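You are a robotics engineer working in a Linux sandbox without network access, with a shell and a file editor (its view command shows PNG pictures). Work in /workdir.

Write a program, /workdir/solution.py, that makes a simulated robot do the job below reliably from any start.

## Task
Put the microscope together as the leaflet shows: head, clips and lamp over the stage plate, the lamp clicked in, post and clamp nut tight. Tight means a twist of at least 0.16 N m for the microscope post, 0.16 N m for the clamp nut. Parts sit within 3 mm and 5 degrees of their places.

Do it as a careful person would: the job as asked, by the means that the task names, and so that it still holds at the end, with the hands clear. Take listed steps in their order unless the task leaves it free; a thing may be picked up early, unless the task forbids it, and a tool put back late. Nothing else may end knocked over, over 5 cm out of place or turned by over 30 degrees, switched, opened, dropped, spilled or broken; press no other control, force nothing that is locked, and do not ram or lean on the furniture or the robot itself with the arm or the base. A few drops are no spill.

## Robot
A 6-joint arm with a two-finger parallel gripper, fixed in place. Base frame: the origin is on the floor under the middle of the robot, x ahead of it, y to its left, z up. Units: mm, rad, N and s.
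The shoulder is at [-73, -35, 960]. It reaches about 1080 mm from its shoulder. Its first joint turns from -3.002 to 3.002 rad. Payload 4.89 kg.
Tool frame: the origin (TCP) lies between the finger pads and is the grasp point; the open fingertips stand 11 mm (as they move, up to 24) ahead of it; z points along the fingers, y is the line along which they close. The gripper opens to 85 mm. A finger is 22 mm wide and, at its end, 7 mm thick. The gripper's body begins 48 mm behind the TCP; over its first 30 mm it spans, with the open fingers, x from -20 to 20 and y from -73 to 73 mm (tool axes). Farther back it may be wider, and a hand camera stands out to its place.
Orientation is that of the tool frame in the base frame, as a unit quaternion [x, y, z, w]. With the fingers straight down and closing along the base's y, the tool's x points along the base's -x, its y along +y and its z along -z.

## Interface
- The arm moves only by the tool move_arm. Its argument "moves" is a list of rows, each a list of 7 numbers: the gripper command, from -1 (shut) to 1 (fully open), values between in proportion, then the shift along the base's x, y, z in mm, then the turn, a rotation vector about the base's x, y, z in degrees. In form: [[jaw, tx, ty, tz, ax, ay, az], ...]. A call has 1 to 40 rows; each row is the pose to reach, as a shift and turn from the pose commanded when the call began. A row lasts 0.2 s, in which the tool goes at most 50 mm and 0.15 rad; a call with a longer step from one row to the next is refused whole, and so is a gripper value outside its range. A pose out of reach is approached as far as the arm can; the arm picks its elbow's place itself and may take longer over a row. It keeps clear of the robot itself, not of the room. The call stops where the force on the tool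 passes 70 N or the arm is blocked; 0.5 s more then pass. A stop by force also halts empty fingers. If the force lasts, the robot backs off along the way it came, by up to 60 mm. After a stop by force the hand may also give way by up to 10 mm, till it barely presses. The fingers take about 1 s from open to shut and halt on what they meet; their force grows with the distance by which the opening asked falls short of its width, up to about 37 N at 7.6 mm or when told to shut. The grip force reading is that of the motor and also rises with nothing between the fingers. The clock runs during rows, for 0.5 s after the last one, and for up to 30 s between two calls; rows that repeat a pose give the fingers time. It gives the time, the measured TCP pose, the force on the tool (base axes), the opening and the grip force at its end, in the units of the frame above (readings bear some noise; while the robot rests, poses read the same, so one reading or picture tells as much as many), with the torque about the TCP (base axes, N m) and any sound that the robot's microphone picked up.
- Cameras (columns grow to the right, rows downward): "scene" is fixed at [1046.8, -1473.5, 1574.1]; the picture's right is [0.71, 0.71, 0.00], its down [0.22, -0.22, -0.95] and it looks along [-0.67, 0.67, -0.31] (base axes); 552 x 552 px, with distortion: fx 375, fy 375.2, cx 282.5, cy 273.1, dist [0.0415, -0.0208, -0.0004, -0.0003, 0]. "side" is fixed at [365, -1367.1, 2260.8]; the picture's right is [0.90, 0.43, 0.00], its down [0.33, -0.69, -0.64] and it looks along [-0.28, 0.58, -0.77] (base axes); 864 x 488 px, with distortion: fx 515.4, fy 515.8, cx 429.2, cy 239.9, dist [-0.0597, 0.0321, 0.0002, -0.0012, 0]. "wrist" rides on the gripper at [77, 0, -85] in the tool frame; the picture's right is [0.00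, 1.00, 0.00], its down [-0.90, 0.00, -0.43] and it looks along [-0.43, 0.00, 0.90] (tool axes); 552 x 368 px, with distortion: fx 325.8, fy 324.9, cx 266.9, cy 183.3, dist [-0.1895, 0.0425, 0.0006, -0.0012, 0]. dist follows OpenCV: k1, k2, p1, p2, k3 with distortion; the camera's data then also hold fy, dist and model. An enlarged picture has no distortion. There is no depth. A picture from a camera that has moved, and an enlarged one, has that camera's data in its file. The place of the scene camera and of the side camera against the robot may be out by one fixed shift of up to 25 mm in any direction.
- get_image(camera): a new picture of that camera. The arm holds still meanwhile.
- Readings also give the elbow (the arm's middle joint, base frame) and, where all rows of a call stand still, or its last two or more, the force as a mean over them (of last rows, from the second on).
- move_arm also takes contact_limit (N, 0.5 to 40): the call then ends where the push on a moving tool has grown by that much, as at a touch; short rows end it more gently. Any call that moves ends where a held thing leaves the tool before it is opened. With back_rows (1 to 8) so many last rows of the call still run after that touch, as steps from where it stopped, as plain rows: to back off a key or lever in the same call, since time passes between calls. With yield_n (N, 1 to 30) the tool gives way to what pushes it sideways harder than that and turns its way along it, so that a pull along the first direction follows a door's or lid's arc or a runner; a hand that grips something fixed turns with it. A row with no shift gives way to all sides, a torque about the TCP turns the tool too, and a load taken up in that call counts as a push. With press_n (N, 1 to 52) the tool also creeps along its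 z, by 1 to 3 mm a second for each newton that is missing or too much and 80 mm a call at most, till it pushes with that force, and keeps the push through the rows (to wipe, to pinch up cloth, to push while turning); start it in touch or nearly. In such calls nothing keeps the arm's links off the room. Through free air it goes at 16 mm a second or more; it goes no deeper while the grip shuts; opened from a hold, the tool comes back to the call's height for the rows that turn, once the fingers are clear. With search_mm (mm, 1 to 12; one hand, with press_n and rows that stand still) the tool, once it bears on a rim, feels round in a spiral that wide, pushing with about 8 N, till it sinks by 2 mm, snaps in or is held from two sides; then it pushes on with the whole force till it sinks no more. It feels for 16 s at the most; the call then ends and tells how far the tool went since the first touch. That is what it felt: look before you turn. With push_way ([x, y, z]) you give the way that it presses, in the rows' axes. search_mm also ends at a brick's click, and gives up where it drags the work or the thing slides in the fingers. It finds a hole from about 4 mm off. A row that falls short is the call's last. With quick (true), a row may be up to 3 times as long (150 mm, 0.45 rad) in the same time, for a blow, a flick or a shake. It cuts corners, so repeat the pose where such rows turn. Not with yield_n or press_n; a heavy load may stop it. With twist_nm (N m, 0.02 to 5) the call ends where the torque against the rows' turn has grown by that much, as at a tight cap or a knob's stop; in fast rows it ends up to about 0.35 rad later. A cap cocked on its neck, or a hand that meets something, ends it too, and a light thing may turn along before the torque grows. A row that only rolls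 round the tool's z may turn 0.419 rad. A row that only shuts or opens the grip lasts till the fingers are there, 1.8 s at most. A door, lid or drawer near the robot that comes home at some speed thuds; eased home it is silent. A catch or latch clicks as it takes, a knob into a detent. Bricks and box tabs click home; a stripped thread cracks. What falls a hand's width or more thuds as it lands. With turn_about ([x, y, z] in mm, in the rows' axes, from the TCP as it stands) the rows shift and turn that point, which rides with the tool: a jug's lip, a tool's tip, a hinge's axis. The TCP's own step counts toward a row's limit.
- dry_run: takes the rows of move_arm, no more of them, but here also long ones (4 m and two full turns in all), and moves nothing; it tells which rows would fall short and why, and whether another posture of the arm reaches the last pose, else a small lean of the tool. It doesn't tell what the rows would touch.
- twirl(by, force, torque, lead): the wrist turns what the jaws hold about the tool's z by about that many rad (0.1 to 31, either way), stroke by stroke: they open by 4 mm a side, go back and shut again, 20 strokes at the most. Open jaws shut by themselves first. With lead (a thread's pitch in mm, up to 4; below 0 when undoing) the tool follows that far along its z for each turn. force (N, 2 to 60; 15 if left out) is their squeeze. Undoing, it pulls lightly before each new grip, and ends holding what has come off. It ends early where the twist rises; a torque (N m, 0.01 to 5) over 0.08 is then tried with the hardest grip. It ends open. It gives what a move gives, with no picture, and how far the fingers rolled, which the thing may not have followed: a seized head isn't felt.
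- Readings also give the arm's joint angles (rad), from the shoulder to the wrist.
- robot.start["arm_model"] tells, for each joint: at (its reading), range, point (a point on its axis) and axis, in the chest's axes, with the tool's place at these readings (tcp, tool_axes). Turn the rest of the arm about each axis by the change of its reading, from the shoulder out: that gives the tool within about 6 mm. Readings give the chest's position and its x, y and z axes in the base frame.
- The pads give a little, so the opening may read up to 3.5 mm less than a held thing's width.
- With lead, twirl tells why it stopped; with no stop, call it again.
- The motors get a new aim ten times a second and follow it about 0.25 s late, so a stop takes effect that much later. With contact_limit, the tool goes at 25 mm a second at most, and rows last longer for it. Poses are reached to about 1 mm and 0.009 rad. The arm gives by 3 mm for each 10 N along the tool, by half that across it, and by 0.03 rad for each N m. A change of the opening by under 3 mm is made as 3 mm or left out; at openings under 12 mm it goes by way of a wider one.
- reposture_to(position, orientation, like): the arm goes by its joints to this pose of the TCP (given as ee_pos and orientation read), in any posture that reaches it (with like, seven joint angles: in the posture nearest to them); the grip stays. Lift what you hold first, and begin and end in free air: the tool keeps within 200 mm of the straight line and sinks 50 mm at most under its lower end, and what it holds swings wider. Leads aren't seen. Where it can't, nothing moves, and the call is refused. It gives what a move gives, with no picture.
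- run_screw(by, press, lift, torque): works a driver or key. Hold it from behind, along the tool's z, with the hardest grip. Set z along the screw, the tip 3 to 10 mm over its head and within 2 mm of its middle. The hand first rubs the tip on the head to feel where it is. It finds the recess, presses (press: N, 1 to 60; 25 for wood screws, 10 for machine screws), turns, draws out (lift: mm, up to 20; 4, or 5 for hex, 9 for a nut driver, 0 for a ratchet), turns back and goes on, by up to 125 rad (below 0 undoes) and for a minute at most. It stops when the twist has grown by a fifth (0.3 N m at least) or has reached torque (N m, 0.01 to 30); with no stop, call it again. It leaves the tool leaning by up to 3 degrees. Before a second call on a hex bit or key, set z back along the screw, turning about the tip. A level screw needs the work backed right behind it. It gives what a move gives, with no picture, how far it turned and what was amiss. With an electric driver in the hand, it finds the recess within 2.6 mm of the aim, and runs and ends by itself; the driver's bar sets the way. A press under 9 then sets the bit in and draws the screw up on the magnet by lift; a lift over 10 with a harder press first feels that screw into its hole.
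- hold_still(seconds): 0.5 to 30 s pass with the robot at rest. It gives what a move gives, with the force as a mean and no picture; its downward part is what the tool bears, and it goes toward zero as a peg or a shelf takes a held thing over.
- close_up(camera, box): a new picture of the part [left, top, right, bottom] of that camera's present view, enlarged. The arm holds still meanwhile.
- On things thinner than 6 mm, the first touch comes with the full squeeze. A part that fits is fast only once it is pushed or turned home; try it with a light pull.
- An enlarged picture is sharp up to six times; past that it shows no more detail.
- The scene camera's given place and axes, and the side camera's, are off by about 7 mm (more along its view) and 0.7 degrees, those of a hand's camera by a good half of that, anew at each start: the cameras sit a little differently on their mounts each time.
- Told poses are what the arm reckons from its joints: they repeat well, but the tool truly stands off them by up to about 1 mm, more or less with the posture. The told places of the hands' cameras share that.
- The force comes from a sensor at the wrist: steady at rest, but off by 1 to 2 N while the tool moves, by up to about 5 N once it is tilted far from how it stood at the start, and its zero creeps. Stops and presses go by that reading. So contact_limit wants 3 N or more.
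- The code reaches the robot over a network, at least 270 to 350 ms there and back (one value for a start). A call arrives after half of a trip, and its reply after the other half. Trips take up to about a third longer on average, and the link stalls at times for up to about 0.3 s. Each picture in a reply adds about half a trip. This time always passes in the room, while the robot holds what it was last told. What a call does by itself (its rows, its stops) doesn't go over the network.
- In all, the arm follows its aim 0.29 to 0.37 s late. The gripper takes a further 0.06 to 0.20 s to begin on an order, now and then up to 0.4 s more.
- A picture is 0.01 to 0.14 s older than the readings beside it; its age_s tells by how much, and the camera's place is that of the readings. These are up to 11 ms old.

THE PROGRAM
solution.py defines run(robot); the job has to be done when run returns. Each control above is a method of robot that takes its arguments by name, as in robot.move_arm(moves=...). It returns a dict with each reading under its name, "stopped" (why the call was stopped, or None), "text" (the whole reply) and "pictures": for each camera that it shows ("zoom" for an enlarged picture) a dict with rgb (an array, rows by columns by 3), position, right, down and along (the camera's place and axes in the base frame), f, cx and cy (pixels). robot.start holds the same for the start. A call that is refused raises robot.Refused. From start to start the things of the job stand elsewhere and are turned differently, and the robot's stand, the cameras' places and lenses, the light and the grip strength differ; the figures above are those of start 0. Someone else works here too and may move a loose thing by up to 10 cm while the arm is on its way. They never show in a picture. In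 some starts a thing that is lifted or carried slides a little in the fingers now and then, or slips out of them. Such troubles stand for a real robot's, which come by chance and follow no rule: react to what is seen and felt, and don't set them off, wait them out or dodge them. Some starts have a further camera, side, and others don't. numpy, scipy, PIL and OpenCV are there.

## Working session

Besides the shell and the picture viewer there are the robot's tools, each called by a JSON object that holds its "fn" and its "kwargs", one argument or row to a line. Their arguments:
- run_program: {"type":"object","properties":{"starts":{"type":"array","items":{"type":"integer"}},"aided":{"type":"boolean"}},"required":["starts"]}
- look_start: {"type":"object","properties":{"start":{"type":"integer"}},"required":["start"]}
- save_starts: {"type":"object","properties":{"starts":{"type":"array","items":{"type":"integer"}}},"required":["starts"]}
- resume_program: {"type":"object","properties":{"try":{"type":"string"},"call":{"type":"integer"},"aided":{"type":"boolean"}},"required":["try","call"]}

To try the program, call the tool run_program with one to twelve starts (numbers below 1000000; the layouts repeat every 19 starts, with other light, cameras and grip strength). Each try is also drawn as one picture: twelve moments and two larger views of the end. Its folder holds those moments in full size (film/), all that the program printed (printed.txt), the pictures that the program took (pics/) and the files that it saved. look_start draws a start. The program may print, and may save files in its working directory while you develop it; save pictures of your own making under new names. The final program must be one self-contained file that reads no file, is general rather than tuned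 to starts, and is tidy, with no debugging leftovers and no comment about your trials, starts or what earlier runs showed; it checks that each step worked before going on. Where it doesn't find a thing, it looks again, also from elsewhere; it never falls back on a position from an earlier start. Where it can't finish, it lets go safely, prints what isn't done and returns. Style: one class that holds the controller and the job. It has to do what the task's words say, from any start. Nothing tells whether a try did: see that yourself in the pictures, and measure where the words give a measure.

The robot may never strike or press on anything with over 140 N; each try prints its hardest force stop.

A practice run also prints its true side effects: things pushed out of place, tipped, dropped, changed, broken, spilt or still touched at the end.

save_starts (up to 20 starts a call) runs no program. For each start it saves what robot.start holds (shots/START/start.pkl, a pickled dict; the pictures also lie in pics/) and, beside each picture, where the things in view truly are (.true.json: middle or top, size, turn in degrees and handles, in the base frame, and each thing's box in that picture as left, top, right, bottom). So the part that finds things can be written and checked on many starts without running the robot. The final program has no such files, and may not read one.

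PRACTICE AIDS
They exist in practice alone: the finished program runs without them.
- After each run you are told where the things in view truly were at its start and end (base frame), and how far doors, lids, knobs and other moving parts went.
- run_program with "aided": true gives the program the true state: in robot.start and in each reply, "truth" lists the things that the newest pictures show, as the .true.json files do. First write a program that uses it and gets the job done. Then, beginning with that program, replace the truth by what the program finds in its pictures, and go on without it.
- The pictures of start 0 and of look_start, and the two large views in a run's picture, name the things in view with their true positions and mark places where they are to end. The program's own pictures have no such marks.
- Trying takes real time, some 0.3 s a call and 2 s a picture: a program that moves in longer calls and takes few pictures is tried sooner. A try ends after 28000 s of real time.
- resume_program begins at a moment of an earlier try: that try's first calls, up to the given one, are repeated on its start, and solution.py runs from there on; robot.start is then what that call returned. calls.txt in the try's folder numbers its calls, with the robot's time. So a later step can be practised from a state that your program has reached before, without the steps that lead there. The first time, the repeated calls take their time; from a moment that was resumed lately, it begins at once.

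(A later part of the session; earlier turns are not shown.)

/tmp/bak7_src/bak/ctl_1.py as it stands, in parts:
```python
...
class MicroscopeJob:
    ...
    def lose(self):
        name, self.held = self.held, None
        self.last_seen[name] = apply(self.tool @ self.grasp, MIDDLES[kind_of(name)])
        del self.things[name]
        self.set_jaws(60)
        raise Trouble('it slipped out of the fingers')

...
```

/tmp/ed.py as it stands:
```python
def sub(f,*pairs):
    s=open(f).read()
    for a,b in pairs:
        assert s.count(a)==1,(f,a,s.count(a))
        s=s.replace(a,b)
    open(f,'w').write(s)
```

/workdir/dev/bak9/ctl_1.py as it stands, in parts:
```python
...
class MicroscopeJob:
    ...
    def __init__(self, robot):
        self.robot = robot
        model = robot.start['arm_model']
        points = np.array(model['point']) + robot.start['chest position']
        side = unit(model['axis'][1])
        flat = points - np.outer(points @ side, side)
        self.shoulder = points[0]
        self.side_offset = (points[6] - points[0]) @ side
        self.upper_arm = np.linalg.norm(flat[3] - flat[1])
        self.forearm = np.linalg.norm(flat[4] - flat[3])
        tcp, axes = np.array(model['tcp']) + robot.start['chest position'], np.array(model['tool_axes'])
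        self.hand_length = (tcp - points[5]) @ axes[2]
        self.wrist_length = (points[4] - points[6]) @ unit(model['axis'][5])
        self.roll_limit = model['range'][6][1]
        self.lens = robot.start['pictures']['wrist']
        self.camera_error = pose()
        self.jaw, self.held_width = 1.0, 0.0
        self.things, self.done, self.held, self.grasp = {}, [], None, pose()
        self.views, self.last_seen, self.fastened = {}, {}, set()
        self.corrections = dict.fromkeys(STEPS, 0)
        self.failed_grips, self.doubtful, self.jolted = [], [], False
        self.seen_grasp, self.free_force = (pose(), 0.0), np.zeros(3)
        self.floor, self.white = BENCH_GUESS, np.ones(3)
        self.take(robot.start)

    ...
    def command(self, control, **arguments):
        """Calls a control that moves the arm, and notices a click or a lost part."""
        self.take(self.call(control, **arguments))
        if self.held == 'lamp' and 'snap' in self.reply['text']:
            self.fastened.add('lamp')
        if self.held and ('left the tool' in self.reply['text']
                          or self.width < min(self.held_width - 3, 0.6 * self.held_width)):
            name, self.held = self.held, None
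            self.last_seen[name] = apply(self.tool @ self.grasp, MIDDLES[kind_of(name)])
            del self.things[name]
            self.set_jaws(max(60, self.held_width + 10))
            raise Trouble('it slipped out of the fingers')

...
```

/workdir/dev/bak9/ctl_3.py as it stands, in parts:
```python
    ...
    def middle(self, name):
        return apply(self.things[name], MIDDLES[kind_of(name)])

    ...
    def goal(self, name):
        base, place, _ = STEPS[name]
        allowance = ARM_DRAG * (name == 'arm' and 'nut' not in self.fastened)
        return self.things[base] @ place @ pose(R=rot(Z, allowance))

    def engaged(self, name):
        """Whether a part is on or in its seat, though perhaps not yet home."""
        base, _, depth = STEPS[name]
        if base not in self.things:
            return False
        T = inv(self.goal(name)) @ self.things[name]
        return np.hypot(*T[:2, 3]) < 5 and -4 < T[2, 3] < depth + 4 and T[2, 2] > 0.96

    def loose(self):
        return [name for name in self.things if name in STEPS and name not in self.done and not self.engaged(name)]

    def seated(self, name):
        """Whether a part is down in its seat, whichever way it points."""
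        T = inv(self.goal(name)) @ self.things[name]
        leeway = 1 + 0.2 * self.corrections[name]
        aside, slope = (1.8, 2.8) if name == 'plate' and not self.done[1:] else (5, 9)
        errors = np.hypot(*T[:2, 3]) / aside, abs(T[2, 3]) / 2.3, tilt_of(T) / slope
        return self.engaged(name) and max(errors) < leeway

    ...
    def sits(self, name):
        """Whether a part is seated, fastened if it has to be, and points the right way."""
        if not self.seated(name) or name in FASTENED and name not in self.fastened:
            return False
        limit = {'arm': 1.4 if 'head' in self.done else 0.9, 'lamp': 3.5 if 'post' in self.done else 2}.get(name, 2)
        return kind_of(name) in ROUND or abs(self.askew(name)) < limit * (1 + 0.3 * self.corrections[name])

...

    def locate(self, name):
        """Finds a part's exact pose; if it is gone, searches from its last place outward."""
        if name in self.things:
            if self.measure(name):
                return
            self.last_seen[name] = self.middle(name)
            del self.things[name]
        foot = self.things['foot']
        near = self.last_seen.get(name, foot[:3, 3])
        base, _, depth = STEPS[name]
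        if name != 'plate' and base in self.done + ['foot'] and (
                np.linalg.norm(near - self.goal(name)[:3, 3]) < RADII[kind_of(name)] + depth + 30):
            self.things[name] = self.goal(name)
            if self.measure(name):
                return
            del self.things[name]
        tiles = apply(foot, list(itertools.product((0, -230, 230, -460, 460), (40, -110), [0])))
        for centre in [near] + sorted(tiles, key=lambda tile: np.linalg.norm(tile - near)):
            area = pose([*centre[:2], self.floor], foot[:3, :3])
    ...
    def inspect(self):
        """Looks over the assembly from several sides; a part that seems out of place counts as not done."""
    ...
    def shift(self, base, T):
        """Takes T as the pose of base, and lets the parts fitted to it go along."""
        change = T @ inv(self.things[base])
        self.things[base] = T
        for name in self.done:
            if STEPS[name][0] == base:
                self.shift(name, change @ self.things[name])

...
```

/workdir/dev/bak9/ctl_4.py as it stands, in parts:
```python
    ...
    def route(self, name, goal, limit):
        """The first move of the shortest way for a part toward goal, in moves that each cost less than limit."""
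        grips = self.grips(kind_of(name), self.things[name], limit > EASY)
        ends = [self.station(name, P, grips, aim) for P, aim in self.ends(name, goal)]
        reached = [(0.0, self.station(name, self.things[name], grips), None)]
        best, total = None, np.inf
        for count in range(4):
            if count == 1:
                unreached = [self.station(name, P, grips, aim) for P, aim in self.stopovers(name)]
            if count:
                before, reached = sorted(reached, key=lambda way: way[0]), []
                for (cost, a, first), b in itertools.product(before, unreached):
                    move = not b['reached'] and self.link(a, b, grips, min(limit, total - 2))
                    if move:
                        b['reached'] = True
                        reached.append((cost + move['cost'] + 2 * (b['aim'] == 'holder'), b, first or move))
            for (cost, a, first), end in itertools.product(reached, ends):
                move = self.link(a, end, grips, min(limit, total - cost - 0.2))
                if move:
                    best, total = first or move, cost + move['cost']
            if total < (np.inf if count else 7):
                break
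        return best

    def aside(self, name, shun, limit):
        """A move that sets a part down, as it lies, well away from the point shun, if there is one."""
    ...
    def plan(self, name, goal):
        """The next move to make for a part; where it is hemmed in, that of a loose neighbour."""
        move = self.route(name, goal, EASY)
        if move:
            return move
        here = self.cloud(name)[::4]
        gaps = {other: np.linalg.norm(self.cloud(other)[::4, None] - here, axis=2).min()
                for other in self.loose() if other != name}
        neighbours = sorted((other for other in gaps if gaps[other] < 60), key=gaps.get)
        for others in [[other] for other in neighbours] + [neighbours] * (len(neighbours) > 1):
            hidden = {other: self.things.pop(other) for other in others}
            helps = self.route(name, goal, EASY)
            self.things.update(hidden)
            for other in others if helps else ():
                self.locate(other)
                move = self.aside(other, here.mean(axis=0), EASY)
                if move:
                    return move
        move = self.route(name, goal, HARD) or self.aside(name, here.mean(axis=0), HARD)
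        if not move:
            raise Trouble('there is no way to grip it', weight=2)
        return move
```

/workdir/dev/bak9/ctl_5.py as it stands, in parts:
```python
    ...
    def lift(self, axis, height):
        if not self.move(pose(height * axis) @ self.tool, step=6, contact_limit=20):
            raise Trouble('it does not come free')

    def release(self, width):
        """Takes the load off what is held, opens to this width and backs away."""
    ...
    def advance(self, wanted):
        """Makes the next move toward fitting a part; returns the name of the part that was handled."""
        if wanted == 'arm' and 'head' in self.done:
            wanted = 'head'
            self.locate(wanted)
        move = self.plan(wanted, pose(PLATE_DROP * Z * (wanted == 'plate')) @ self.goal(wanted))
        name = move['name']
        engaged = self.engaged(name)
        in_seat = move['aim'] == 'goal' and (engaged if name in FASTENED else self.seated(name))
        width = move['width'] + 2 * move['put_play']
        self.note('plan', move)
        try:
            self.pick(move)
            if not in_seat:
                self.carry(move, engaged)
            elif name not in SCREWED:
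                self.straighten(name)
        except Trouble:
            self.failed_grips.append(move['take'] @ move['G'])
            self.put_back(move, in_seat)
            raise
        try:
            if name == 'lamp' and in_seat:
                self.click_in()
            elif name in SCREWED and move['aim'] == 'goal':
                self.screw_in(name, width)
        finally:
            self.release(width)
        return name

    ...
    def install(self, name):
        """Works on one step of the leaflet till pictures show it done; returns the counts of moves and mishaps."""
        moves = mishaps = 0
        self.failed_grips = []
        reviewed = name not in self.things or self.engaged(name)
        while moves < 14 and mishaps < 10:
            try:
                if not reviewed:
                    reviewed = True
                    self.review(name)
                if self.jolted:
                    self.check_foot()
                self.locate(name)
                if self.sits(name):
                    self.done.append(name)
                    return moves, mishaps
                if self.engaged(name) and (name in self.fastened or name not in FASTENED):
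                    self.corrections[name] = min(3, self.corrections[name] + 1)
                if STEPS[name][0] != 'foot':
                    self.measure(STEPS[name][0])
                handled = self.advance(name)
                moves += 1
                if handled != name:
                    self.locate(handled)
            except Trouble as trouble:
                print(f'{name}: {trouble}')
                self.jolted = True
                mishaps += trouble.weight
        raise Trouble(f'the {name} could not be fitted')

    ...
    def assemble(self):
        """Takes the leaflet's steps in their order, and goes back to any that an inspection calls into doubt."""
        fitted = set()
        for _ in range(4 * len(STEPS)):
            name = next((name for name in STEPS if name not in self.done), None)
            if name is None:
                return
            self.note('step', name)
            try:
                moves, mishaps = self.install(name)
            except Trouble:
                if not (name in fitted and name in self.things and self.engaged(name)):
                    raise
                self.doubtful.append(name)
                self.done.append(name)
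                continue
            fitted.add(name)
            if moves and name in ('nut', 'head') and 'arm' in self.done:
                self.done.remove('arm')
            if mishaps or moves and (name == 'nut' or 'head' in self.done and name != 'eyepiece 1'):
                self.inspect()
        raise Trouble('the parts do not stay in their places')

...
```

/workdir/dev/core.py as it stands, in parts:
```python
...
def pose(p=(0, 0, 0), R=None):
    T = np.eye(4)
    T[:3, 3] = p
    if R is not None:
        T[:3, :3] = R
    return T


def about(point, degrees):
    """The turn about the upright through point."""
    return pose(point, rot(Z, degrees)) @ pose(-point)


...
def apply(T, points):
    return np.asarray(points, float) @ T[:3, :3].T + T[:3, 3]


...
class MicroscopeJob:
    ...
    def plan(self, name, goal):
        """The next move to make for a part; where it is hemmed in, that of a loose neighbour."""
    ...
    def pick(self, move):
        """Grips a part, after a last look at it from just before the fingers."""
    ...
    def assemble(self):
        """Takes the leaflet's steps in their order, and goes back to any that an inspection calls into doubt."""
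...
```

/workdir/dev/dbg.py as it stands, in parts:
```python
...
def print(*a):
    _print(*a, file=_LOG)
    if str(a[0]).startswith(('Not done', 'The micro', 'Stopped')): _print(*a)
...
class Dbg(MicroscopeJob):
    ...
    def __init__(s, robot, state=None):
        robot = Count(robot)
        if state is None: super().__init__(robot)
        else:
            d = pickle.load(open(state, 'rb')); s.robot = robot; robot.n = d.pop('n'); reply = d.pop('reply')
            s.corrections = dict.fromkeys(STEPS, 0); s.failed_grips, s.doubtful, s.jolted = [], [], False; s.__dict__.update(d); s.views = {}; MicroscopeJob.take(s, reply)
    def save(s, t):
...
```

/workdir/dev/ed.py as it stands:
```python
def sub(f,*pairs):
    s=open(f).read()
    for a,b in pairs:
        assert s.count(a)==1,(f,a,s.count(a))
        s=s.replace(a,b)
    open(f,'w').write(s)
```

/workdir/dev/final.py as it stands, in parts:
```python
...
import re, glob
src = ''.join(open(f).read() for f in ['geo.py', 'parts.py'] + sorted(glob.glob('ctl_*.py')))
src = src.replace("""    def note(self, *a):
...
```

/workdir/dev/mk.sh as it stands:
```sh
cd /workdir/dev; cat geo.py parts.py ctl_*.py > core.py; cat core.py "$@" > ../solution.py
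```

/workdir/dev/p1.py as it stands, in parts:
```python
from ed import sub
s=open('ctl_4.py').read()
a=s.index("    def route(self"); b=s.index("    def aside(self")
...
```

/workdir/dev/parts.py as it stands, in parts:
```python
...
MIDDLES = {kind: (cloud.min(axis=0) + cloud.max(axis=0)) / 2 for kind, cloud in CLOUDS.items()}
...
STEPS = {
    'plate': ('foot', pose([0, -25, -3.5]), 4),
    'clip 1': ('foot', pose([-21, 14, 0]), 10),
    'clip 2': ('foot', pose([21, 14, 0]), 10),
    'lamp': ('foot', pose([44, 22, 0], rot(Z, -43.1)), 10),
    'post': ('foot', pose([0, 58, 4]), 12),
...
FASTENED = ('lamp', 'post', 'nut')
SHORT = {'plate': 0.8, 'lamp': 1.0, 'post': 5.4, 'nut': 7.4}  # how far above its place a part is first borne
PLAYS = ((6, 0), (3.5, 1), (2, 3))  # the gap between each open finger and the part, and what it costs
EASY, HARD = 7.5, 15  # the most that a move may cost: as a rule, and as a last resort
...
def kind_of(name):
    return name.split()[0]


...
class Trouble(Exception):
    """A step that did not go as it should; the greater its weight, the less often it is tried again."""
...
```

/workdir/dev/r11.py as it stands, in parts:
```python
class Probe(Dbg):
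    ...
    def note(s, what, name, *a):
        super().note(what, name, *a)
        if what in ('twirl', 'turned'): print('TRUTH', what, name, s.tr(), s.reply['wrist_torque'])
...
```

```bash
cd /workdir/dev; cat > /tmp/e9.py <<'E'
from ed import sub
sub('parts.py', ("SHORT = {", """BORNE = {'post': ('ring',), 'ring': ('arm',), 'arm': ('nut', 'head'), 'head': ('eyepiece 1', 'eyepiece 2')}
SHORT = {"""))
sub('ctl_1.py',
 ("self.views, self.last_seen, self.fastened = {}, {}, set()", "self.views, self.last_seen, self.fitted, self.fastened = {}, {}, set(), set()"),
 ("""            self.last_seen[name] = apply(self.tool @ self.grasp, MIDDLES[kind_of(name)])
            del self.things[name]
""", """            self.lose(name, apply(self.tool @ self.grasp, MIDDLES[kind_of(name)]))
"""))
sub('ctl_3.py',
 ("""    def loose(self):""", '''    def bears(self, name):
        """Whether a later part has been fitted onto this one."""
        return not self.fitted.isdisjoint(BORNE.get(name, ()))

    def locked(self, name):
        """Whether a part must no longer be lifted, as the whole stand would come with it."""
        return name in self.fastened or self.bears(name)

    def loose(self):'''),
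 ("if name in STEPS and name not in self.done and not self.engaged(name)]", "if name in STEPS and name not in self.fitted and not self.engaged(name)]"),
 ('''    def locate(self, name):''', '''    def lose(self, name, last_seen):
        self.last_seen[name] = last_seen
        self.fitted.discard(name)
        del self.things[name]

    def locate(self, name):'''),
 ("""            self.last_seen[name] = self.middle(name)
            del self.things[name]
""", """            if self.locked(name):
                raise Trouble('it cannot be made out', weight=4)
            self.lose(name, self.middle(name))
"""),
 ("base in self.done + ['foot'] and (", "base in self.fitted | {'foot'} and ("),
 ("""        for name in self.done:
            if STEPS[name][0] == base:""", """        for name in self.fitted:
            if STEPS[name][0] == base:"""))
sub('ctl_4.py',
 ("for count in range(4):", "for count in range(1 if self.locked(name) else 4):"),
 ("""        move = self.route(name, goal, HARD) or self.aside(name, here.mean(axis=0), HARD)
        if not move:""", """        move = self.route(name, goal, HARD)
        if not move and not self.locked(name):
            move = self.aside(name, here.mean(axis=0), HARD)
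        if not move:"""))
sub('ctl_5.py',
 ("""        if not self.move(pose(height * axis) @ self.tool, step=6, contact_limit=20):
            raise""", '''        """Draws the held part along axis; one that is stuck is let go where it was."""
        start = self.tool
        if not self.move(pose(height * axis) @ start, step=6, contact_limit=20):
            self.move(start, step=6)
            self.release(self.width + 8)
            raise'''),
 ("if wanted == 'arm' and 'head' in self.done:", "if wanted == 'arm' and 'head' in self.fitted:"),
 ("in_seat = move['aim'] == 'goal' and (engaged if name in FASTENED else self.seated(name))",
  "in_seat = self.locked(name) or move['aim'] == 'goal' and (engaged if name in FASTENED else self.seated(name))"),
 ("""                    self.done.append(name)
                    return moves, mishaps
                if self.engaged(name) and (name in self.fastened or name not in FASTENED):
                    self.corrections[name] = min(3, self.corrections[name] + 1)
""", """                    return moves, mishaps
                if not self.engaged(name):
                    self.fitted.discard(name)
                elif name in self.fastened or name not in FASTENED:
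                    self.corrections[name] = min(3, self.corrections[name] + 1)
                if self.bears(name) and not self.seated(name):
                    raise Trouble('it seems out of its seat, but another part is on it', weight=4)
"""),
 ("""        fitted = set()
        for _ in range(4""", """        for _ in range(4"""),
 ("""                if not (name in fitted and name in self.things and self.engaged(name)):
                    raise
                self.doubtful.append(name)
                self.done.append(name)
                continue
            fitted.add(name)
""", """                if name not in self.fitted and not self.locked(name):
                    raise
                self.doubtful.append(name)
                moves = mishaps = 0
            self.done.append(name)
            self.fitted.add(name)
"""),
 ("'head' in self.done and name != 'eyepiece 1'", "'head' in self.fitted and name != 'eyepiece 1'"))
sub('ctl_3.py', ("1.4 if 'head' in self.done else 0.9", "1.4 if 'head' in self.fitted else 0.9"))
E
PYTHONPATH=. python3 /tmp/e9.py; grep -n "self.done" ctl_*.py | cut -c1-170
```

```text
ctl_1.py:49:        self.things, self.done, self.held, self.grasp = {}, [], None, pose()
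ctl_3.py:27:        stage = ['plate'] if 'plate' in self.done and name != 'plate' else []
ctl_3.py:116:        aside, slope = (1.8, 2.8) if name == 'plate' and not self.done[1:] else (5, 9)
ctl_3.py:128:        limit = {'arm': 1.4 if 'head' in self.fitted else 0.9, 'lamp': 3.5 if 'post' in self.done else 2}.get(name, 2)
ctl_3.py:218:        assembly = self.done + ['foot']
ctl_3.py:221:        for name in [name for name in self.done if name not in self.doubtful]:
ctl_3.py:226:                self.done.remove(name)
ctl_3.py:252:        views = views or self.look(self.cloud('foot'), 2, 380, self.done + ['foot'])
ctl_5.py:312:            name = next((name for name in STEPS if name not in self.done), None)
ctl_5.py:323:            self.done.append(name)
ctl_5.py:325:            if moves and name in ('nut', 'head') and 'arm' in self.done:
ctl_5.py:326:                self.done.remove('arm')
ctl_5.py:343:        undone = [name for name in STEPS if name not in self.done or name in self.doubtful]
```

```bash
cd /workdir/dev; cat > /tmp/e10.py <<'E'
from ed import sub
sub('ctl_3.py', ("if 'plate' in self.done and name", "if 'plate' in self.fitted and name"),
 ("name == 'plate' and not self.done[1:]", "name == 'plate' and 'clip 1' not in self.fitted"),
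 ("""        limit = {'arm': 1.4 if 'head' in self.fitted else 0.9, 'lamp': 3.5 if 'post' in self.done else 2}.get(name, 2)
""", """        limit = {'arm': 1.4 if 'head' in self.fitted else 0.9, 'lamp': 3.5 if 'post' in self.fitted else 2}.get(name, 2)
"""))
sub('dbg.py', ("s.__dict__.update(d);", "s.fitted = set(d['done']); s.__dict__.update(d);"))
E
PYTHONPATH=. python3 /tmp/e10.py; cat r11.py | head -30; cat > r12.py <<'E'

def run(robot):
    j = Dbg(robot, '/workdir/runs/050_start213/s391.pkl')
    j.assemble()
    for a, h in ((-3, 4), (4, -3), (-7, 0)):
        print('#### perturb', a, h)
        j.locate('arm'); j.locate('head')
        move = j.plan('head', j.goal('head'))
        j.note('plan', move)
        before = dict(j.things)
        j.pick(move)
        H = j.tool @ j.grasp
        j.move(about(j.things['arm'][:3, 3], a) @ about(H[:3, 3], h) @ j.tool, step=1, turn=0.015)
        j.release(move['width'] + 2 * move['put_play'])
        j.things = before
        j.corrections = dict.fromkeys(STEPS, 0)
        j.inspect()
        print('#### done', j.done)
        j.assemble()
    j.run()
E
sh mk.sh dbg.py r12.py; ls ../runs/050_start213 | head -5; sed -n 388,393p ../runs/050_start213/calls.txt
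```

```text
class Probe(Dbg):
    def tr(s):
        out = {}
        for cam in ('wrist', 'scene'):
            for x in s.robot.get_image(camera=cam)['truth']:
                for k in ('nut', 'post', 'arm', 'foot'):
                    if k in x['name']: out[k] = x['yaw']
            if len(out) == 4: break
        return ' '.join(f'{k}={v:.0f}' for k, v in sorted(out.items()))
    def note(s, what, name, *a):
        super().note(what, name, *a)
        if what in ('twirl', 'turned'): print('TRUTH', what, name, s.tr(), s.reply['wrist_torque'])
    def tighten(s, *a):
        t = super().tighten(*a); print('TRUTH tightened %.2f' % t, s.tr()); return t

def run(robot):
    j = Probe(robot)
    j.find_work()
    for name in ('post', 'ring', 'arm', 'nut', 'arm'):
        if name in j.done: j.done.remove(name)
        j.note('step', name)
        j.install(name)
        print('TRUTH done', name, j.tr())
calls.txt
film
film.png
log.txt
pics
388 1115.6 s move_arm
389 1116.0 s close_up
390 1120.1 s move_arm
391 1120.4 s close_up
392 1124.5 s move_arm
393 1124.8 s close_up
```

{"fn": "resume_program", "kwargs": {
  "try": "050_start213",
  "call": 391
}}

```text
start 213: the program crashed; ended at 1234 s after 46 calls; force stops 0; side effects: none; picture: runs/051_start213/film.png
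truly, at the start (base frame, mm): round stage plate middle [264.0, 801.0, 754.0], turned -34.0 degrees; stage clip middle [192.0, 737.0, 758.0], turned -34.0 degrees; stage clip middle [230.0, 711.0, 758.0], turned -34.0 degrees; stop ring middle [178.0, 793.0, 750.0], turned 131.0 degrees; focus arm middle [105.0, 861.0, 764.0], turned -34.0 degrees; microscope head middle [518.0, 338.0, 797.0], turned 20.0 degrees; eyepiece middle [380.0, 435.0, 766.0], turned -50.0 degrees; eyepiece middle [519.0, 454.0, 766.0], turned -49.0 degrees; spot lamp middle [449.0, 460.0, 752.0], turned -12.0 degrees; microscope post middle [203.0, 855.0, 811.0], turned -34.0 degrees; clamp nut middle [132.0, 750.0, 753.0], turned -34.0 degrees; microscope foot middle [357.0, 626.0, 759.0], turned -45.0 degrees; blue parts tray middle [168.0, 812.0, 748.0], turned -34.0 degrees
truly, at the end (base frame, mm): round stage plate middle [340.0, 608.0, 762.0], turned -69.0 degrees; stage clip middle [339.0, 637.0, 763.0], turned -45.0 degrees; stage clip middle [369.0, 607.0, 763.0], turned -45.0 degrees; stop ring middle [398.0, 666.0, 842.0], turned 97.0 degrees; focus arm middle [365.0, 633.0, 868.0], turned -45.0 degrees; microscope head middle [340.0, 608.0, 889.0], turned -46.0 degrees; eyepiece middle [310.0, 618.0, 937.0], turned -33.0 degrees; eyepiece middle [349.0, 578.0, 937.0], turned -38.0 degrees; spot lamp middle [393.0, 610.0, 788.0], turned -45.0 degrees; microscope post middle [398.0, 667.0, 833.0], turned -52.0 degrees; clamp nut middle [398.0, 667.0, 897.0], turned -172.0 degrees; microscope foot middle [357.0, 626.0, 759.0], turned -45.0 degrees; microscope leaflet middle [559.0, 796.0, 873.0], turned -49.0 degrees; blue parts tray middle [477.0, 406.0, 748.0], turned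 -50.0 degrees; blue parts tray middle [168.0, 812.0, 748.0], turned -34.0 degrees
Traceback (most recent call last):
  File "solution.py", line 1801, in run
    move = j.plan('head', j.goal('head'))
  File "solution.py", line 1390, in plan
    raise Trouble('there is no way to grip it', weight=2)
<run_path>.Trouble: there is no way to grip it
```

```bash
cd /workdir/dev; sed -n '1,/^STEPS/p' parts.py; grep -h "plan head" ../runs/044_*/log.txt | cut -c1-100 | head -20; grep -h "inspect \(head\|arm\)" ../runs/044_*/log.txt ../runs/04[0-3]_*/log.txt | cut -c1-100 | tail -70
```

```text
def along(a, b):
    """A frame at a whose z points to b."""
    return pose(a, swing(Z, np.subtract(b, a)))


def rod(a, b, profile, colour, **marks):
    """A lathe shape along the line from a to b; profile is a function of the length."""
    return lathe(profile(np.linalg.norm(np.subtract(b, a))), colour, along(a, b), **marks)


def disc(x, y, radius, z=0.05):
    return lathe([(radius, z), (0, z)], OTHER, pose([x, y, 0]), rims=[0])


def cup(x, y, outer, inner, height):
    return lathe([(outer, 0), (outer, height), (inner, height), (inner, 0)], OTHER, pose([x, y, 0]),
                 rims=[1, 2], limbs=[0])


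def rounded_box(low, high, r, colour):
    low, high = np.array(low, float), np.array(high, float)
    corners = [np.array(c) for c in itertools.product(*zip(low + r, high - r))]
    return [box(low + r * (1 - axis), high - r * (1 - axis), colour) for axis in (X, Y, Z)] + [
        rod(a, b, lambda n: [(r, 0), (r, n)], colour, limbs=[0])
        for a, b in itertools.combinations(corners, 2) if np.sum(a != b) == 1]


def tray(*holders):
    corners = [(137.3, 102.3, 5.5), (-137.3, 102.3, 5.5), (-137.3, -102.3, 5.5), (137.3, -102.3, 5.5)]
    rim = [rod(a, b, lambda n: [(2.5, 0), (2.5, n)], OTHER) for a, b in zip(corners, corners[1:] + corners)]
    return list(holders) + rim


def resting(kind, R, lift=0.0):
    """The pose of a part that lies turned by R, centred over the origin, lift above the floor."""
    cloud = CLOUDS[kind] @ R.T
    low, high = cloud.min(axis=0), cloud.max(axis=0)
    return pose([*-(low + high)[:2] / 2, lift - low[2]], R)


LAMP_HOLDER = (-65, 60, 13)
FLIP_ANGLE = 84  # the tilt at which an overturned clip is brought down to be righted
PITCH = 1.25
SNUG, ENOUGH = 0.075, 0.185  # twists in N m: where fast turning ends, and the least that counts as tight
NUT_RUN = 38.3  # rad that the nut is spun fast, which leaves it a little short of the arm
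ARM_DRAG = 2.0  # degrees that the nut takes the loose arm along before it clamps it
TIGHT = {'post': 0.37, 'nut': 0.225}  # the aims; the post's is higher so that the nut does not turn it
TRAY_OUTLINE = [box([-141, -106, 2], [141, 106, 2], OTHER, edges='t')]
NUT_HOLE = [lathe([(4.2, 0.7), (0, 0.7)], DARK, rims=[0])]
TUBES = [pose([x, -13.6, 99.4], rot(X, 25)) for x in (-28, 28)]
NECK = [(0, 0, 27), (0, 0, 42.7), (0, -2.8, 52.9), (0, -9.8, 57.7), (0, -18.9, 53.1)]
BULB = [(0, -17.5, 53), (0, -25.5, 42.1)]
SHAPES = {
    'stand-tray': tray(cup(62, -30, 6.5, 2.1, 13), cup(109, -30, 6.5, 2.1, 13), cup(5, 54.5, 17.5, 13.6, 10),
                       box([65, 27, 0], [105, 67, 7], OTHER)),
    'optics-tray': tray(cup(-65, 60, 10.4, 3.1, 13), cup(55, 35, 27.6, 23.6, 12)),
    'foot': [box([-60, -85, -22], [60, 85, 0], LIGHT, edges='t'),
             disc(0, -25, 29.4), disc(21, 14, 2.1), disc(-21, 14, 2.1), disc(44, 22, 5.4, 0.2),
             lathe([(16, 0), (16, 4), (3.9, 4)], LIGHT, pose([0, 58, 0]), rims=[1]),
             lathe([(3.9, 4), (3.9, 15.5), (0, 15.5)], CHROME, pose([0, 58, 0]), limbs=[0])],
    'plate': [lathe([(0, 0), (28.3, 0), (29, 0.7), (29, 7), (28.7, 7.3), (0, 7.3)], DARK, rims=[2, 4])],
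    'clip': [lathe([(0, -10), (1.9, -10), (1.9, 0), (6, 0), (6, 11.5), (5, 12.6)], CHROME, rims=[3, 5], limbs=[1, 3]),
             lathe([(5, 12.6), (0, 12.6)], LIGHT),
             box([-4, -44, 2.8], [4, -5, 3.6], LIGHT, edges='t')],
    'lamp': [lathe([(0, 0), (9, 0), (9, 24.8), (5.1, 29.6), (0, 29.6)], DARK, rims=[1, 2], limbs=[1, 2]),
             lathe([(0, -10), (2.9, -10), (2.9, 0)], CHROME, limbs=[1]),
             rod(*BULB, lambda n: [(0, 0), (4, 0), (6.4, 3.7), (6.4, n), (0, n)], DARK, rims=[3], limbs=[1, 2])]
    + [rod(a, b, lambda n: [(0, 0), (2.7, 0), (2.7, n), (0, n)], CHROME, limbs=[1]) for a, b in zip(NECK, NECK[1:])],
    'post': [lathe([(0, 0), (13, 0), (13, 70), (10, 70), (10, 118.5), (8, 120.7), (3.9, 120.7), (3.9, 133), (0, 133)],
                   CHROME, rims=[2, 3, 4, 5, 7], limbs=[1, 3, 6])],
    'ring': [lathe([(10.3, 0.8), (18, 0.8), (18, 11.3), (10.3, 11.3), (10.3, 0.8)], DARK,
                   rims=[0, 1, 2, 3], limbs=[1])],
    'arm': [lathe([(10.2, 0), (18, 0), (18, 40), (10.2, 40), (10.2, 0)], LIGHT, rims=[1, 2, 3], limbs=[1]),
            lathe([(23.3, 9), (29.5, 9), (29.5, 26), (24.5, 26), (23.3, 25), (23.3, 9)], LIGHT, pose([0, -83, 0]),
                  rims=[0, 1, 2, 3], limbs=[1]),
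            box([-14, -48.8, 2], [14, -12, 39.7], LIGHT, edges='t'), box([-11, -57, 10], [11, -48.8, 25], LIGHT)]
    + [lathe([(0, 14.3), (12.5, 14.3), (12.5, 26.6), (7, 28.6), (0, 28.6)], DARK, pose([0, -34, 21.5], rot(Y, a)),
             rims=[1, 2, 3], limbs=[1]) for a in (-90, 90)],
    'nut': [lathe([(0, 12), (4.9, 12), (4.9, 0.7), (15.1, 0.7), (15.1, 12), (14.6, 12), (14.6, 15.8), (8, 17.5),
                   (0, 18)], DARK, rims=[2, 3, 6], limbs=[3])],
    'head': [lathe([(0, 0), (21.7, 0), (22.7, 1), (22.7, 38)], DARK, rims=[2], limbs=[2])]
    + rounded_box([-44, -25, 38], [44, 25, 72.3], 4, LIGHT)
    + [lathe([(14.5, -38), (14.5, 0), (12, 0), (11.6, -0.5), (11.6, -22), (0, -22)], DARK, at, rims=[1, 2], limbs=[0])
       for at in TUBES],
    'eyepiece': [lathe([(0, 0.5), (11.2, 0.5), (11.2, 20)], CHROME, rims=[1], limbs=[1]),
                 lathe([(11.2, 20), (14.3, 20), (14.3, 25.6), (14.3, 27.8), (14.3, 41.5), (12.9, 44), (8.5, 44)], DARK,
                       rims=[1, 2, 3, 5, 6], limbs=[1, 3]),
                 lathe([(8.5, 44), (0, 44)], OTHER)],
}
CLOUDS = {kind: surface(shapes) for kind, shapes in SHAPES.items()}
MIDDLES = {kind: (cloud.min(axis=0) + cloud.max(axis=0)) / 2 for kind, cloud in CLOUDS.items()}
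RADII = {kind: np.linalg.norm(cloud - MIDDLES[kind], axis=1).max() for kind, cloud in CLOUDS.items()}
UPRIGHT = np.eye(3)
# The ways in which a part lies at rest: how it is turned and, in a holder, how high it stands.
RESTS = {kind: [resting(kind, *way) for way in ways] for kind, ways in {
    'head': [(rot(X, tilt),) for tilt in (0, -90, 88, -123.5, 155)]
    + [(rot(Y, tilt),) for tilt in (90, -90, 62.5, -62.5)],
    'arm': [(UPRIGHT,), (rot(Y, 90),), (rot(Y, -90),), (rot(X, 180),)],
    'plate': [(UPRIGHT, 7), (UPRIGHT,)],
    'post': [(UPRIGHT,), (rot(X, 90),)],
    'eyepiece': [(UPRIGHT,), (rot(X, 180),), (rot(X, 90),)],
    'ring': [(UPRIGHT,)],
    'nut': [(UPRIGHT,), (rot(X, 180),), (rot(X, 90),)],
    'lamp': [(UPRIGHT, 3), (rot(Y, 90) @ rot(Z, 6),), (rot(Y, -90) @ rot(Z, -6),)],
    'clip': [(UPRIGHT, 3), (rot(X, 16),), (rot(X, 168),), (rot(Y, 90),), (rot(Y, -90),)],
}.items()}
# A part tilted by more than this many degrees is set down in one of these poses, to tip into a better rest.
TOPPLES = {'clip': (60, [resting('clip', rot(Y, tilt), 1) for tilt in (156, -156)]),
           'arm': (135, [resting('arm', rot(X, 65), 1)])}
# Where a part may be gripped: a frame on the part, from and to which height on that frame's z, how wide the part is
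# there, and the directions of the closing line (degrees about z, from the frame's y; LEVEL for the level ones).
LEVEL = None
GRIPS = {
    'plate': [(pose(), 0.5, 7, 58, [0])],
    'clip': [(pose(), 0, 12, 12, [90, 270]), (pose(), 4, 12, 12, [0, 180])],
    'lamp': [(pose(), 0, 24.8, 18, [90, 270, 6, -6, 174, 186, LEVEL]),
             (pose(), 30.5, 43, 5.4, [6, -6, 174, 186, LEVEL])],
    'post': [(pose(), 85, 118, 20, [0]), (pose(), 35, 70, 26, [0])],
    'ring': [(pose(), 0.5, 11.5, 36, [0])],
    'arm': [(pose(-15.4 * Y), 27, 40, 66.8, [0, 180])],
    'nut': [(pose(), 1, 15, 30, [0])],
    'head': [(pose(), 42, 69, 50, [0, 180]), (pose(), 4, 27, 45.4, [90, 270])],
    'eyepiece': [(pose(), 22, 42, 28.6, [0])],
}
# Further grips, good enough to move a part that lies badly but not to fit it.
MAKESHIFTS = {
    'plate': [(pose(3.6 * Z, rot(X, 90)), 14, 28, 7.3, [0, 180])],
    'clip': [(pose(), -7, -0.5, 12, [0, 90, 180, 270, LEVEL]), (pose(3.2 * Z, rot(X, 90)), 18, 44, 0.8, [0, 180])],
    'lamp': [(along(*BULB), 3.7, 13.5, 12.8, [LEVEL])]
    + [(along(a, b), 0, 9, 5.4, [LEVEL]) for a, b in zip(NECK[1:], NECK[2:])],
    'post': [(pose(), 3, 35, 26, [0]), (pose(), 122, 133, 7.8, [0])],
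    'ring': [(pose(6 * Z, rot(X, 90)), 10.5, 18, 10.5, [0, 180])],
    'arm': [(pose(), 1, 39, 36, [90, 270, LEVEL]), (pose(-83 * Y), 9, 26, 59, [90, 270, LEVEL])],
    'nut': [(pose(9.3 * Z, rot(X, 90)), -8, 8, 17.3, [0, 180])],
    'head': [(tube, -24, -1, 29, [90, 270, LEVEL]) for tube in TUBES],
    'eyepiece': [(pose(), 1, 19, 22.4, [0])],
}
# The leaflet's steps: the part, what it goes onto, its place there, and how far it goes in.
STEPS = {
[360] plan head goal cost 1.6 lean (0 1) w 50 held 15.0 play 6 6
[372] plan head goal cost 1.6 lean (0 1) w 50 held 15.0 play 6 6
[357] plan head goal cost 1.4 lean (0 0) w 50 held 15.0 play 6 6
[334] plan head goal cost 1.4 lean (0 0) w 50 held 15.0 play 6 6
[318] plan head goal cost 1.3 lean (0 1) w 50 held 15.0 play 6 6
[352] plan head goal cost 1.6 lean (0 0) w 50 held 15.0 play 6 6
[112] plan head floor cost 1.2 lean (0 0) w 50 held 26.0 play 6 6
[370] plan head goal cost 1.5 lean (0 0) w 50 held 15.0 play 6 6
[355] plan head goal cost 1.6 lean (0 0) w 50 held 15.0 play 6 6
[323] plan head goal cost 1.4 lean (0 0) w 50 held 15.0 play 6 6
[349] plan head goal cost 1.4 lean (0 0) w 50 held 15.0 play 6 6
[324] plan head goal cost 1.6 lean (0 0) w 50 held 15.0 play 6 6
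[402] plan head goal cost 1.4 lean (0 0) w 50 held 15.0 play 6 6
[382] inspect head 0.83 GOAL [ 0.7  0.4 -0.6] [ 0.3 -0.3  0.3]
[446] inspect head 0.77 GOAL [ 1.3  2.1 -0.4] [ 2.  -0.8  0.1]
[446] inspect arm 0.74 GOAL [-0.3  0.6 -0.4] [0.1 1.1 0.4]
[308] inspect head 0.71 GOAL [-1.2  0.4  0.1] [0.7 0.4 0.9]
[374] inspect head 0.69 GOAL [ 1.1  1.9 -0.1] [ 1.5 -1.1  0.4]
[374] inspect arm 0.68 GOAL [ 0.2  0.2 -0.9] [ 0.1  0.2 -0.2]
[380] inspect head 0.75 GOAL [-0.8 -0.  -0.4] [ 0.5 -0.1  0.2]
[450] inspect head 0.69 GOAL [1.4 1.3 0.3] [ 1.3 -1.4  0.5]
[450] inspect arm 0.70 GOAL [-0.1  0.1 -0.6] [0.2 0.6 0.6]
[380] inspect head 0.63 GOAL [-1.   0.7 -0.4] [0.4 0.3 0. ]
[468] inspect head 0.60 GOAL [1.2 1.3 0.5] [ 0.8 -1.1 -0.1]
[468] inspect arm 0.63 GOAL [ 0.   0.5 -0.2] [ 0.3  0.5 -0.2]
[529] inspect head 0.64 GOAL [1.4 1.4 0.8] [ 1.3 -1.5 -0.4]
[529] inspect arm 0.63 GOAL [-0.1  0.5 -0.4] [ 0.4  0.5 -0.1]
[393] inspect head 0.76 GOAL [-0.2  0.8 -0.1] [ 0.4 -0.1 -0. ]
[459] inspect head 0.73 GOAL [ 0.5  2.  -0.5] [ 1.8 -0.5 -0.1]
[459] inspect arm 0.71 GOAL [ 0.1  0.5 -0.5] [0.3 0.7 0.4]
[325] inspect arm 0.71 GOAL [-0.3  0.6 -0.2] [ 1.2 -0.  -0. ]
[418] inspect head 0.69 GOAL [-0.2 -0.5 -0.3] [ 0.3 -0.4 -0.6]
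[484] inspect head 0.64 GOAL [0.7 1.3 0.7] [ 1.2 -1.3  0.5]
[484] inspect arm 0.62 GOAL [ 0.4  0.5 -0.9] [0.4 0.2 0.6]
[360] inspect head 0.73 GOAL [ 1.3  0.  -0.5] [ 0.3 -0.4  0. ]
[457] inspect head 0.71 GOAL [ 1.3  0.8 -0.3] [ 1.3 -0.8 -0.7]
[457] inspect arm 0.66 GOAL [-0.2  0.4 -0.4] [ 0.7  0.6 -0.1]
[349] inspect head 0.67 GOAL [ 1.   0.6 -0.4] [ 0.6 -0.3  0. ]
[415] inspect head 0.68 GOAL [1.6 1.  1. ] [ 0.6 -1.  -0.3]
[415] inspect arm 0.63 GOAL [ 0.1  0.1 -0.2] [ 0.3  1.6 -0.2]
[388] inspect head 0.80 GOAL [ 0.3  0.3 -0.5] [ 0.3 -0.4  0.1]
[454] inspect head 0.73 GOAL [0.8 1.  0.1] [ 0.6 -0.5 -0.1]
[454] inspect arm 0.68 GOAL [ 0.6  0.2 -1. ] [-0.4  0.4  0.2]
[605] inspect arm 0.76 GOAL [0.1 0.5 0. ] [ 1.3  0.4 -0. ]
[936] inspect head 0.77 GOAL [ 1.2  0.9 -0.5] [ 0.8 -0.4 -0.7]
[970] inspect head 0.82 GOAL [-0.5 -0.1  0.3] [ 0.2 -0.2 -1.3]
[970] inspect arm 0.76 GOAL [ 0.6  0.4 -0.2] [ 1.7 -0.1  0.8]
[1053] inspect head 0.76 GOAL [ 0.1  0.4 -0. ] [ 0.  -0.3 -1.7]
[1053] inspect arm 0.76 GOAL [ 0.5  0.9 -0.3] [ 2.  -0.2  1.1]
[1087] inspect head 0.75 GOAL [1.  1.7 0.4] [ 1.2 -0.6 -1.2]
[1087] inspect arm 0.77 GOAL [ 0.6  0.8 -0.3] [ 2.  -0.2  1.4]
[511] inspect arm 0.79 GOAL [0.1 0.5 0.2] [1.3 0.3 0.5]
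[754] inspect arm 0.77 GOAL [ 0.6  0.5 -0.3] [ 1.3  0.4 -0.8]
[1006] inspect head 0.77 GOAL [ 0.7  0.8 -0.7] [ 0.3 -0.3 -0. ]
[1081] inspect head 0.76 GOAL [-0.4  1.1  0. ] [ 0.6 -0.8 -0.4]
[1081] inspect arm 0.75 GOAL [ 0.7  0.4 -0.7] [ 0.   0.6 -0.4]
[997] inspect arm 0.76 GOAL [ 0.2  0.8 -0.1] [ 1.4  0.2 -0.2]
[1173] inspect head 0.79 GOAL [ 0.2 -0.3 -0.2] [ 0.1 -0.4  0.5]
[1452] inspect head 0.77 GOAL [ 1.2  1.1 -0.2] [ 1.1 -0.8  1. ]
[1452] inspect arm 0.74 GOAL [ 0.3  0.6 -0.8] [ 0.2  0.5 -0.3]
[819] inspect arm 0.78 GOAL [-0.3  0.6  0.2] [1.5 0.4 0.2]
[1265] inspect head 0.79 GOAL [-0.3  0.5 -0.9] [0.3 0.  0. ]
[1353] inspect head 0.77 GOAL [ 1.1  0.3 -0.1] [ 0.3 -0.8  0.3]
[1353] inspect arm 0.75 GOAL [ 0.1  0.3 -0.5] [-0.   0.6  0.2]
[1387] inspect head 0.72 GOAL [ 1.   0.8 -0.6] [ 0.5 -0.9  0.9]
[1387] inspect arm 0.75 GOAL [-0.1  0.4 -1.5] [-0.3  0.4  0.5]
[577] inspect arm 0.79 GOAL [-0.4  0.3 -0.4] [ 1.2  0.3 -0. ]
[838] inspect head 0.83 GOAL [ 0.3  0.3 -0.3] [ 0.4 -0.3 -0.1]
[967] inspect head 0.79 GOAL [ 1.   1.  -0.8] [ 0.8 -0.9 -0.5]
[967] inspect arm 0.69 GOAL [ 0.1  0.1 -0.5] [0.1 0.6 0.5]
[1001] inspect head 0.71 GOAL [ 1.1  1.  -1.1] [ 0.7 -0.9 -0.4]
[1001] inspect arm 0.71 GOAL [ 0.1  0.  -1.3] [-0.4  0.3  0.7]
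[859] inspect arm 0.77 GOAL [-0.1  0.3  0. ] [1.4 0.1 0.2]
[1317] inspect head 0.77 GOAL [-0.2  0.4  0. ] [ 0.3  0.1 -0.5]
[1393] inspect head 0.76 GOAL [ 1.   0.  -0.4] [ 0.2 -0.3  0.6]
[1393] inspect arm 0.75 GOAL [-0.4  0.4  0.2] [ 1.9  0.6 -0.4]
[1484] inspect head 0.74 GOAL [ 1.1  0.  -0.2] [ 0.4 -0.4  1.7]
[1484] inspect arm 0.77 GOAL [-0.4  0.3  0.3] [1.9 0.6 0.3]
[1518] inspect head 0.78 GOAL [1.  1.  0.3] [ 1.2 -0.4  2.1]
[1518] inspect arm 0.75 GOAL [-0.1  0.2  0.2] [1.9 0.2 0.3]
[1627] inspect head 0.79 GOAL [ 0.4 -0.1 -0.1] [ 0.4 -0.2  0.8]
[2034] inspect head 0.77 GOAL [-0.   1.4  1. ] [ 1.  -0.6  0.7]
[2034] inspect arm 0.76 GOAL [-0.4  0.4  0.1] [ 2.   0.7 -0.5]
```

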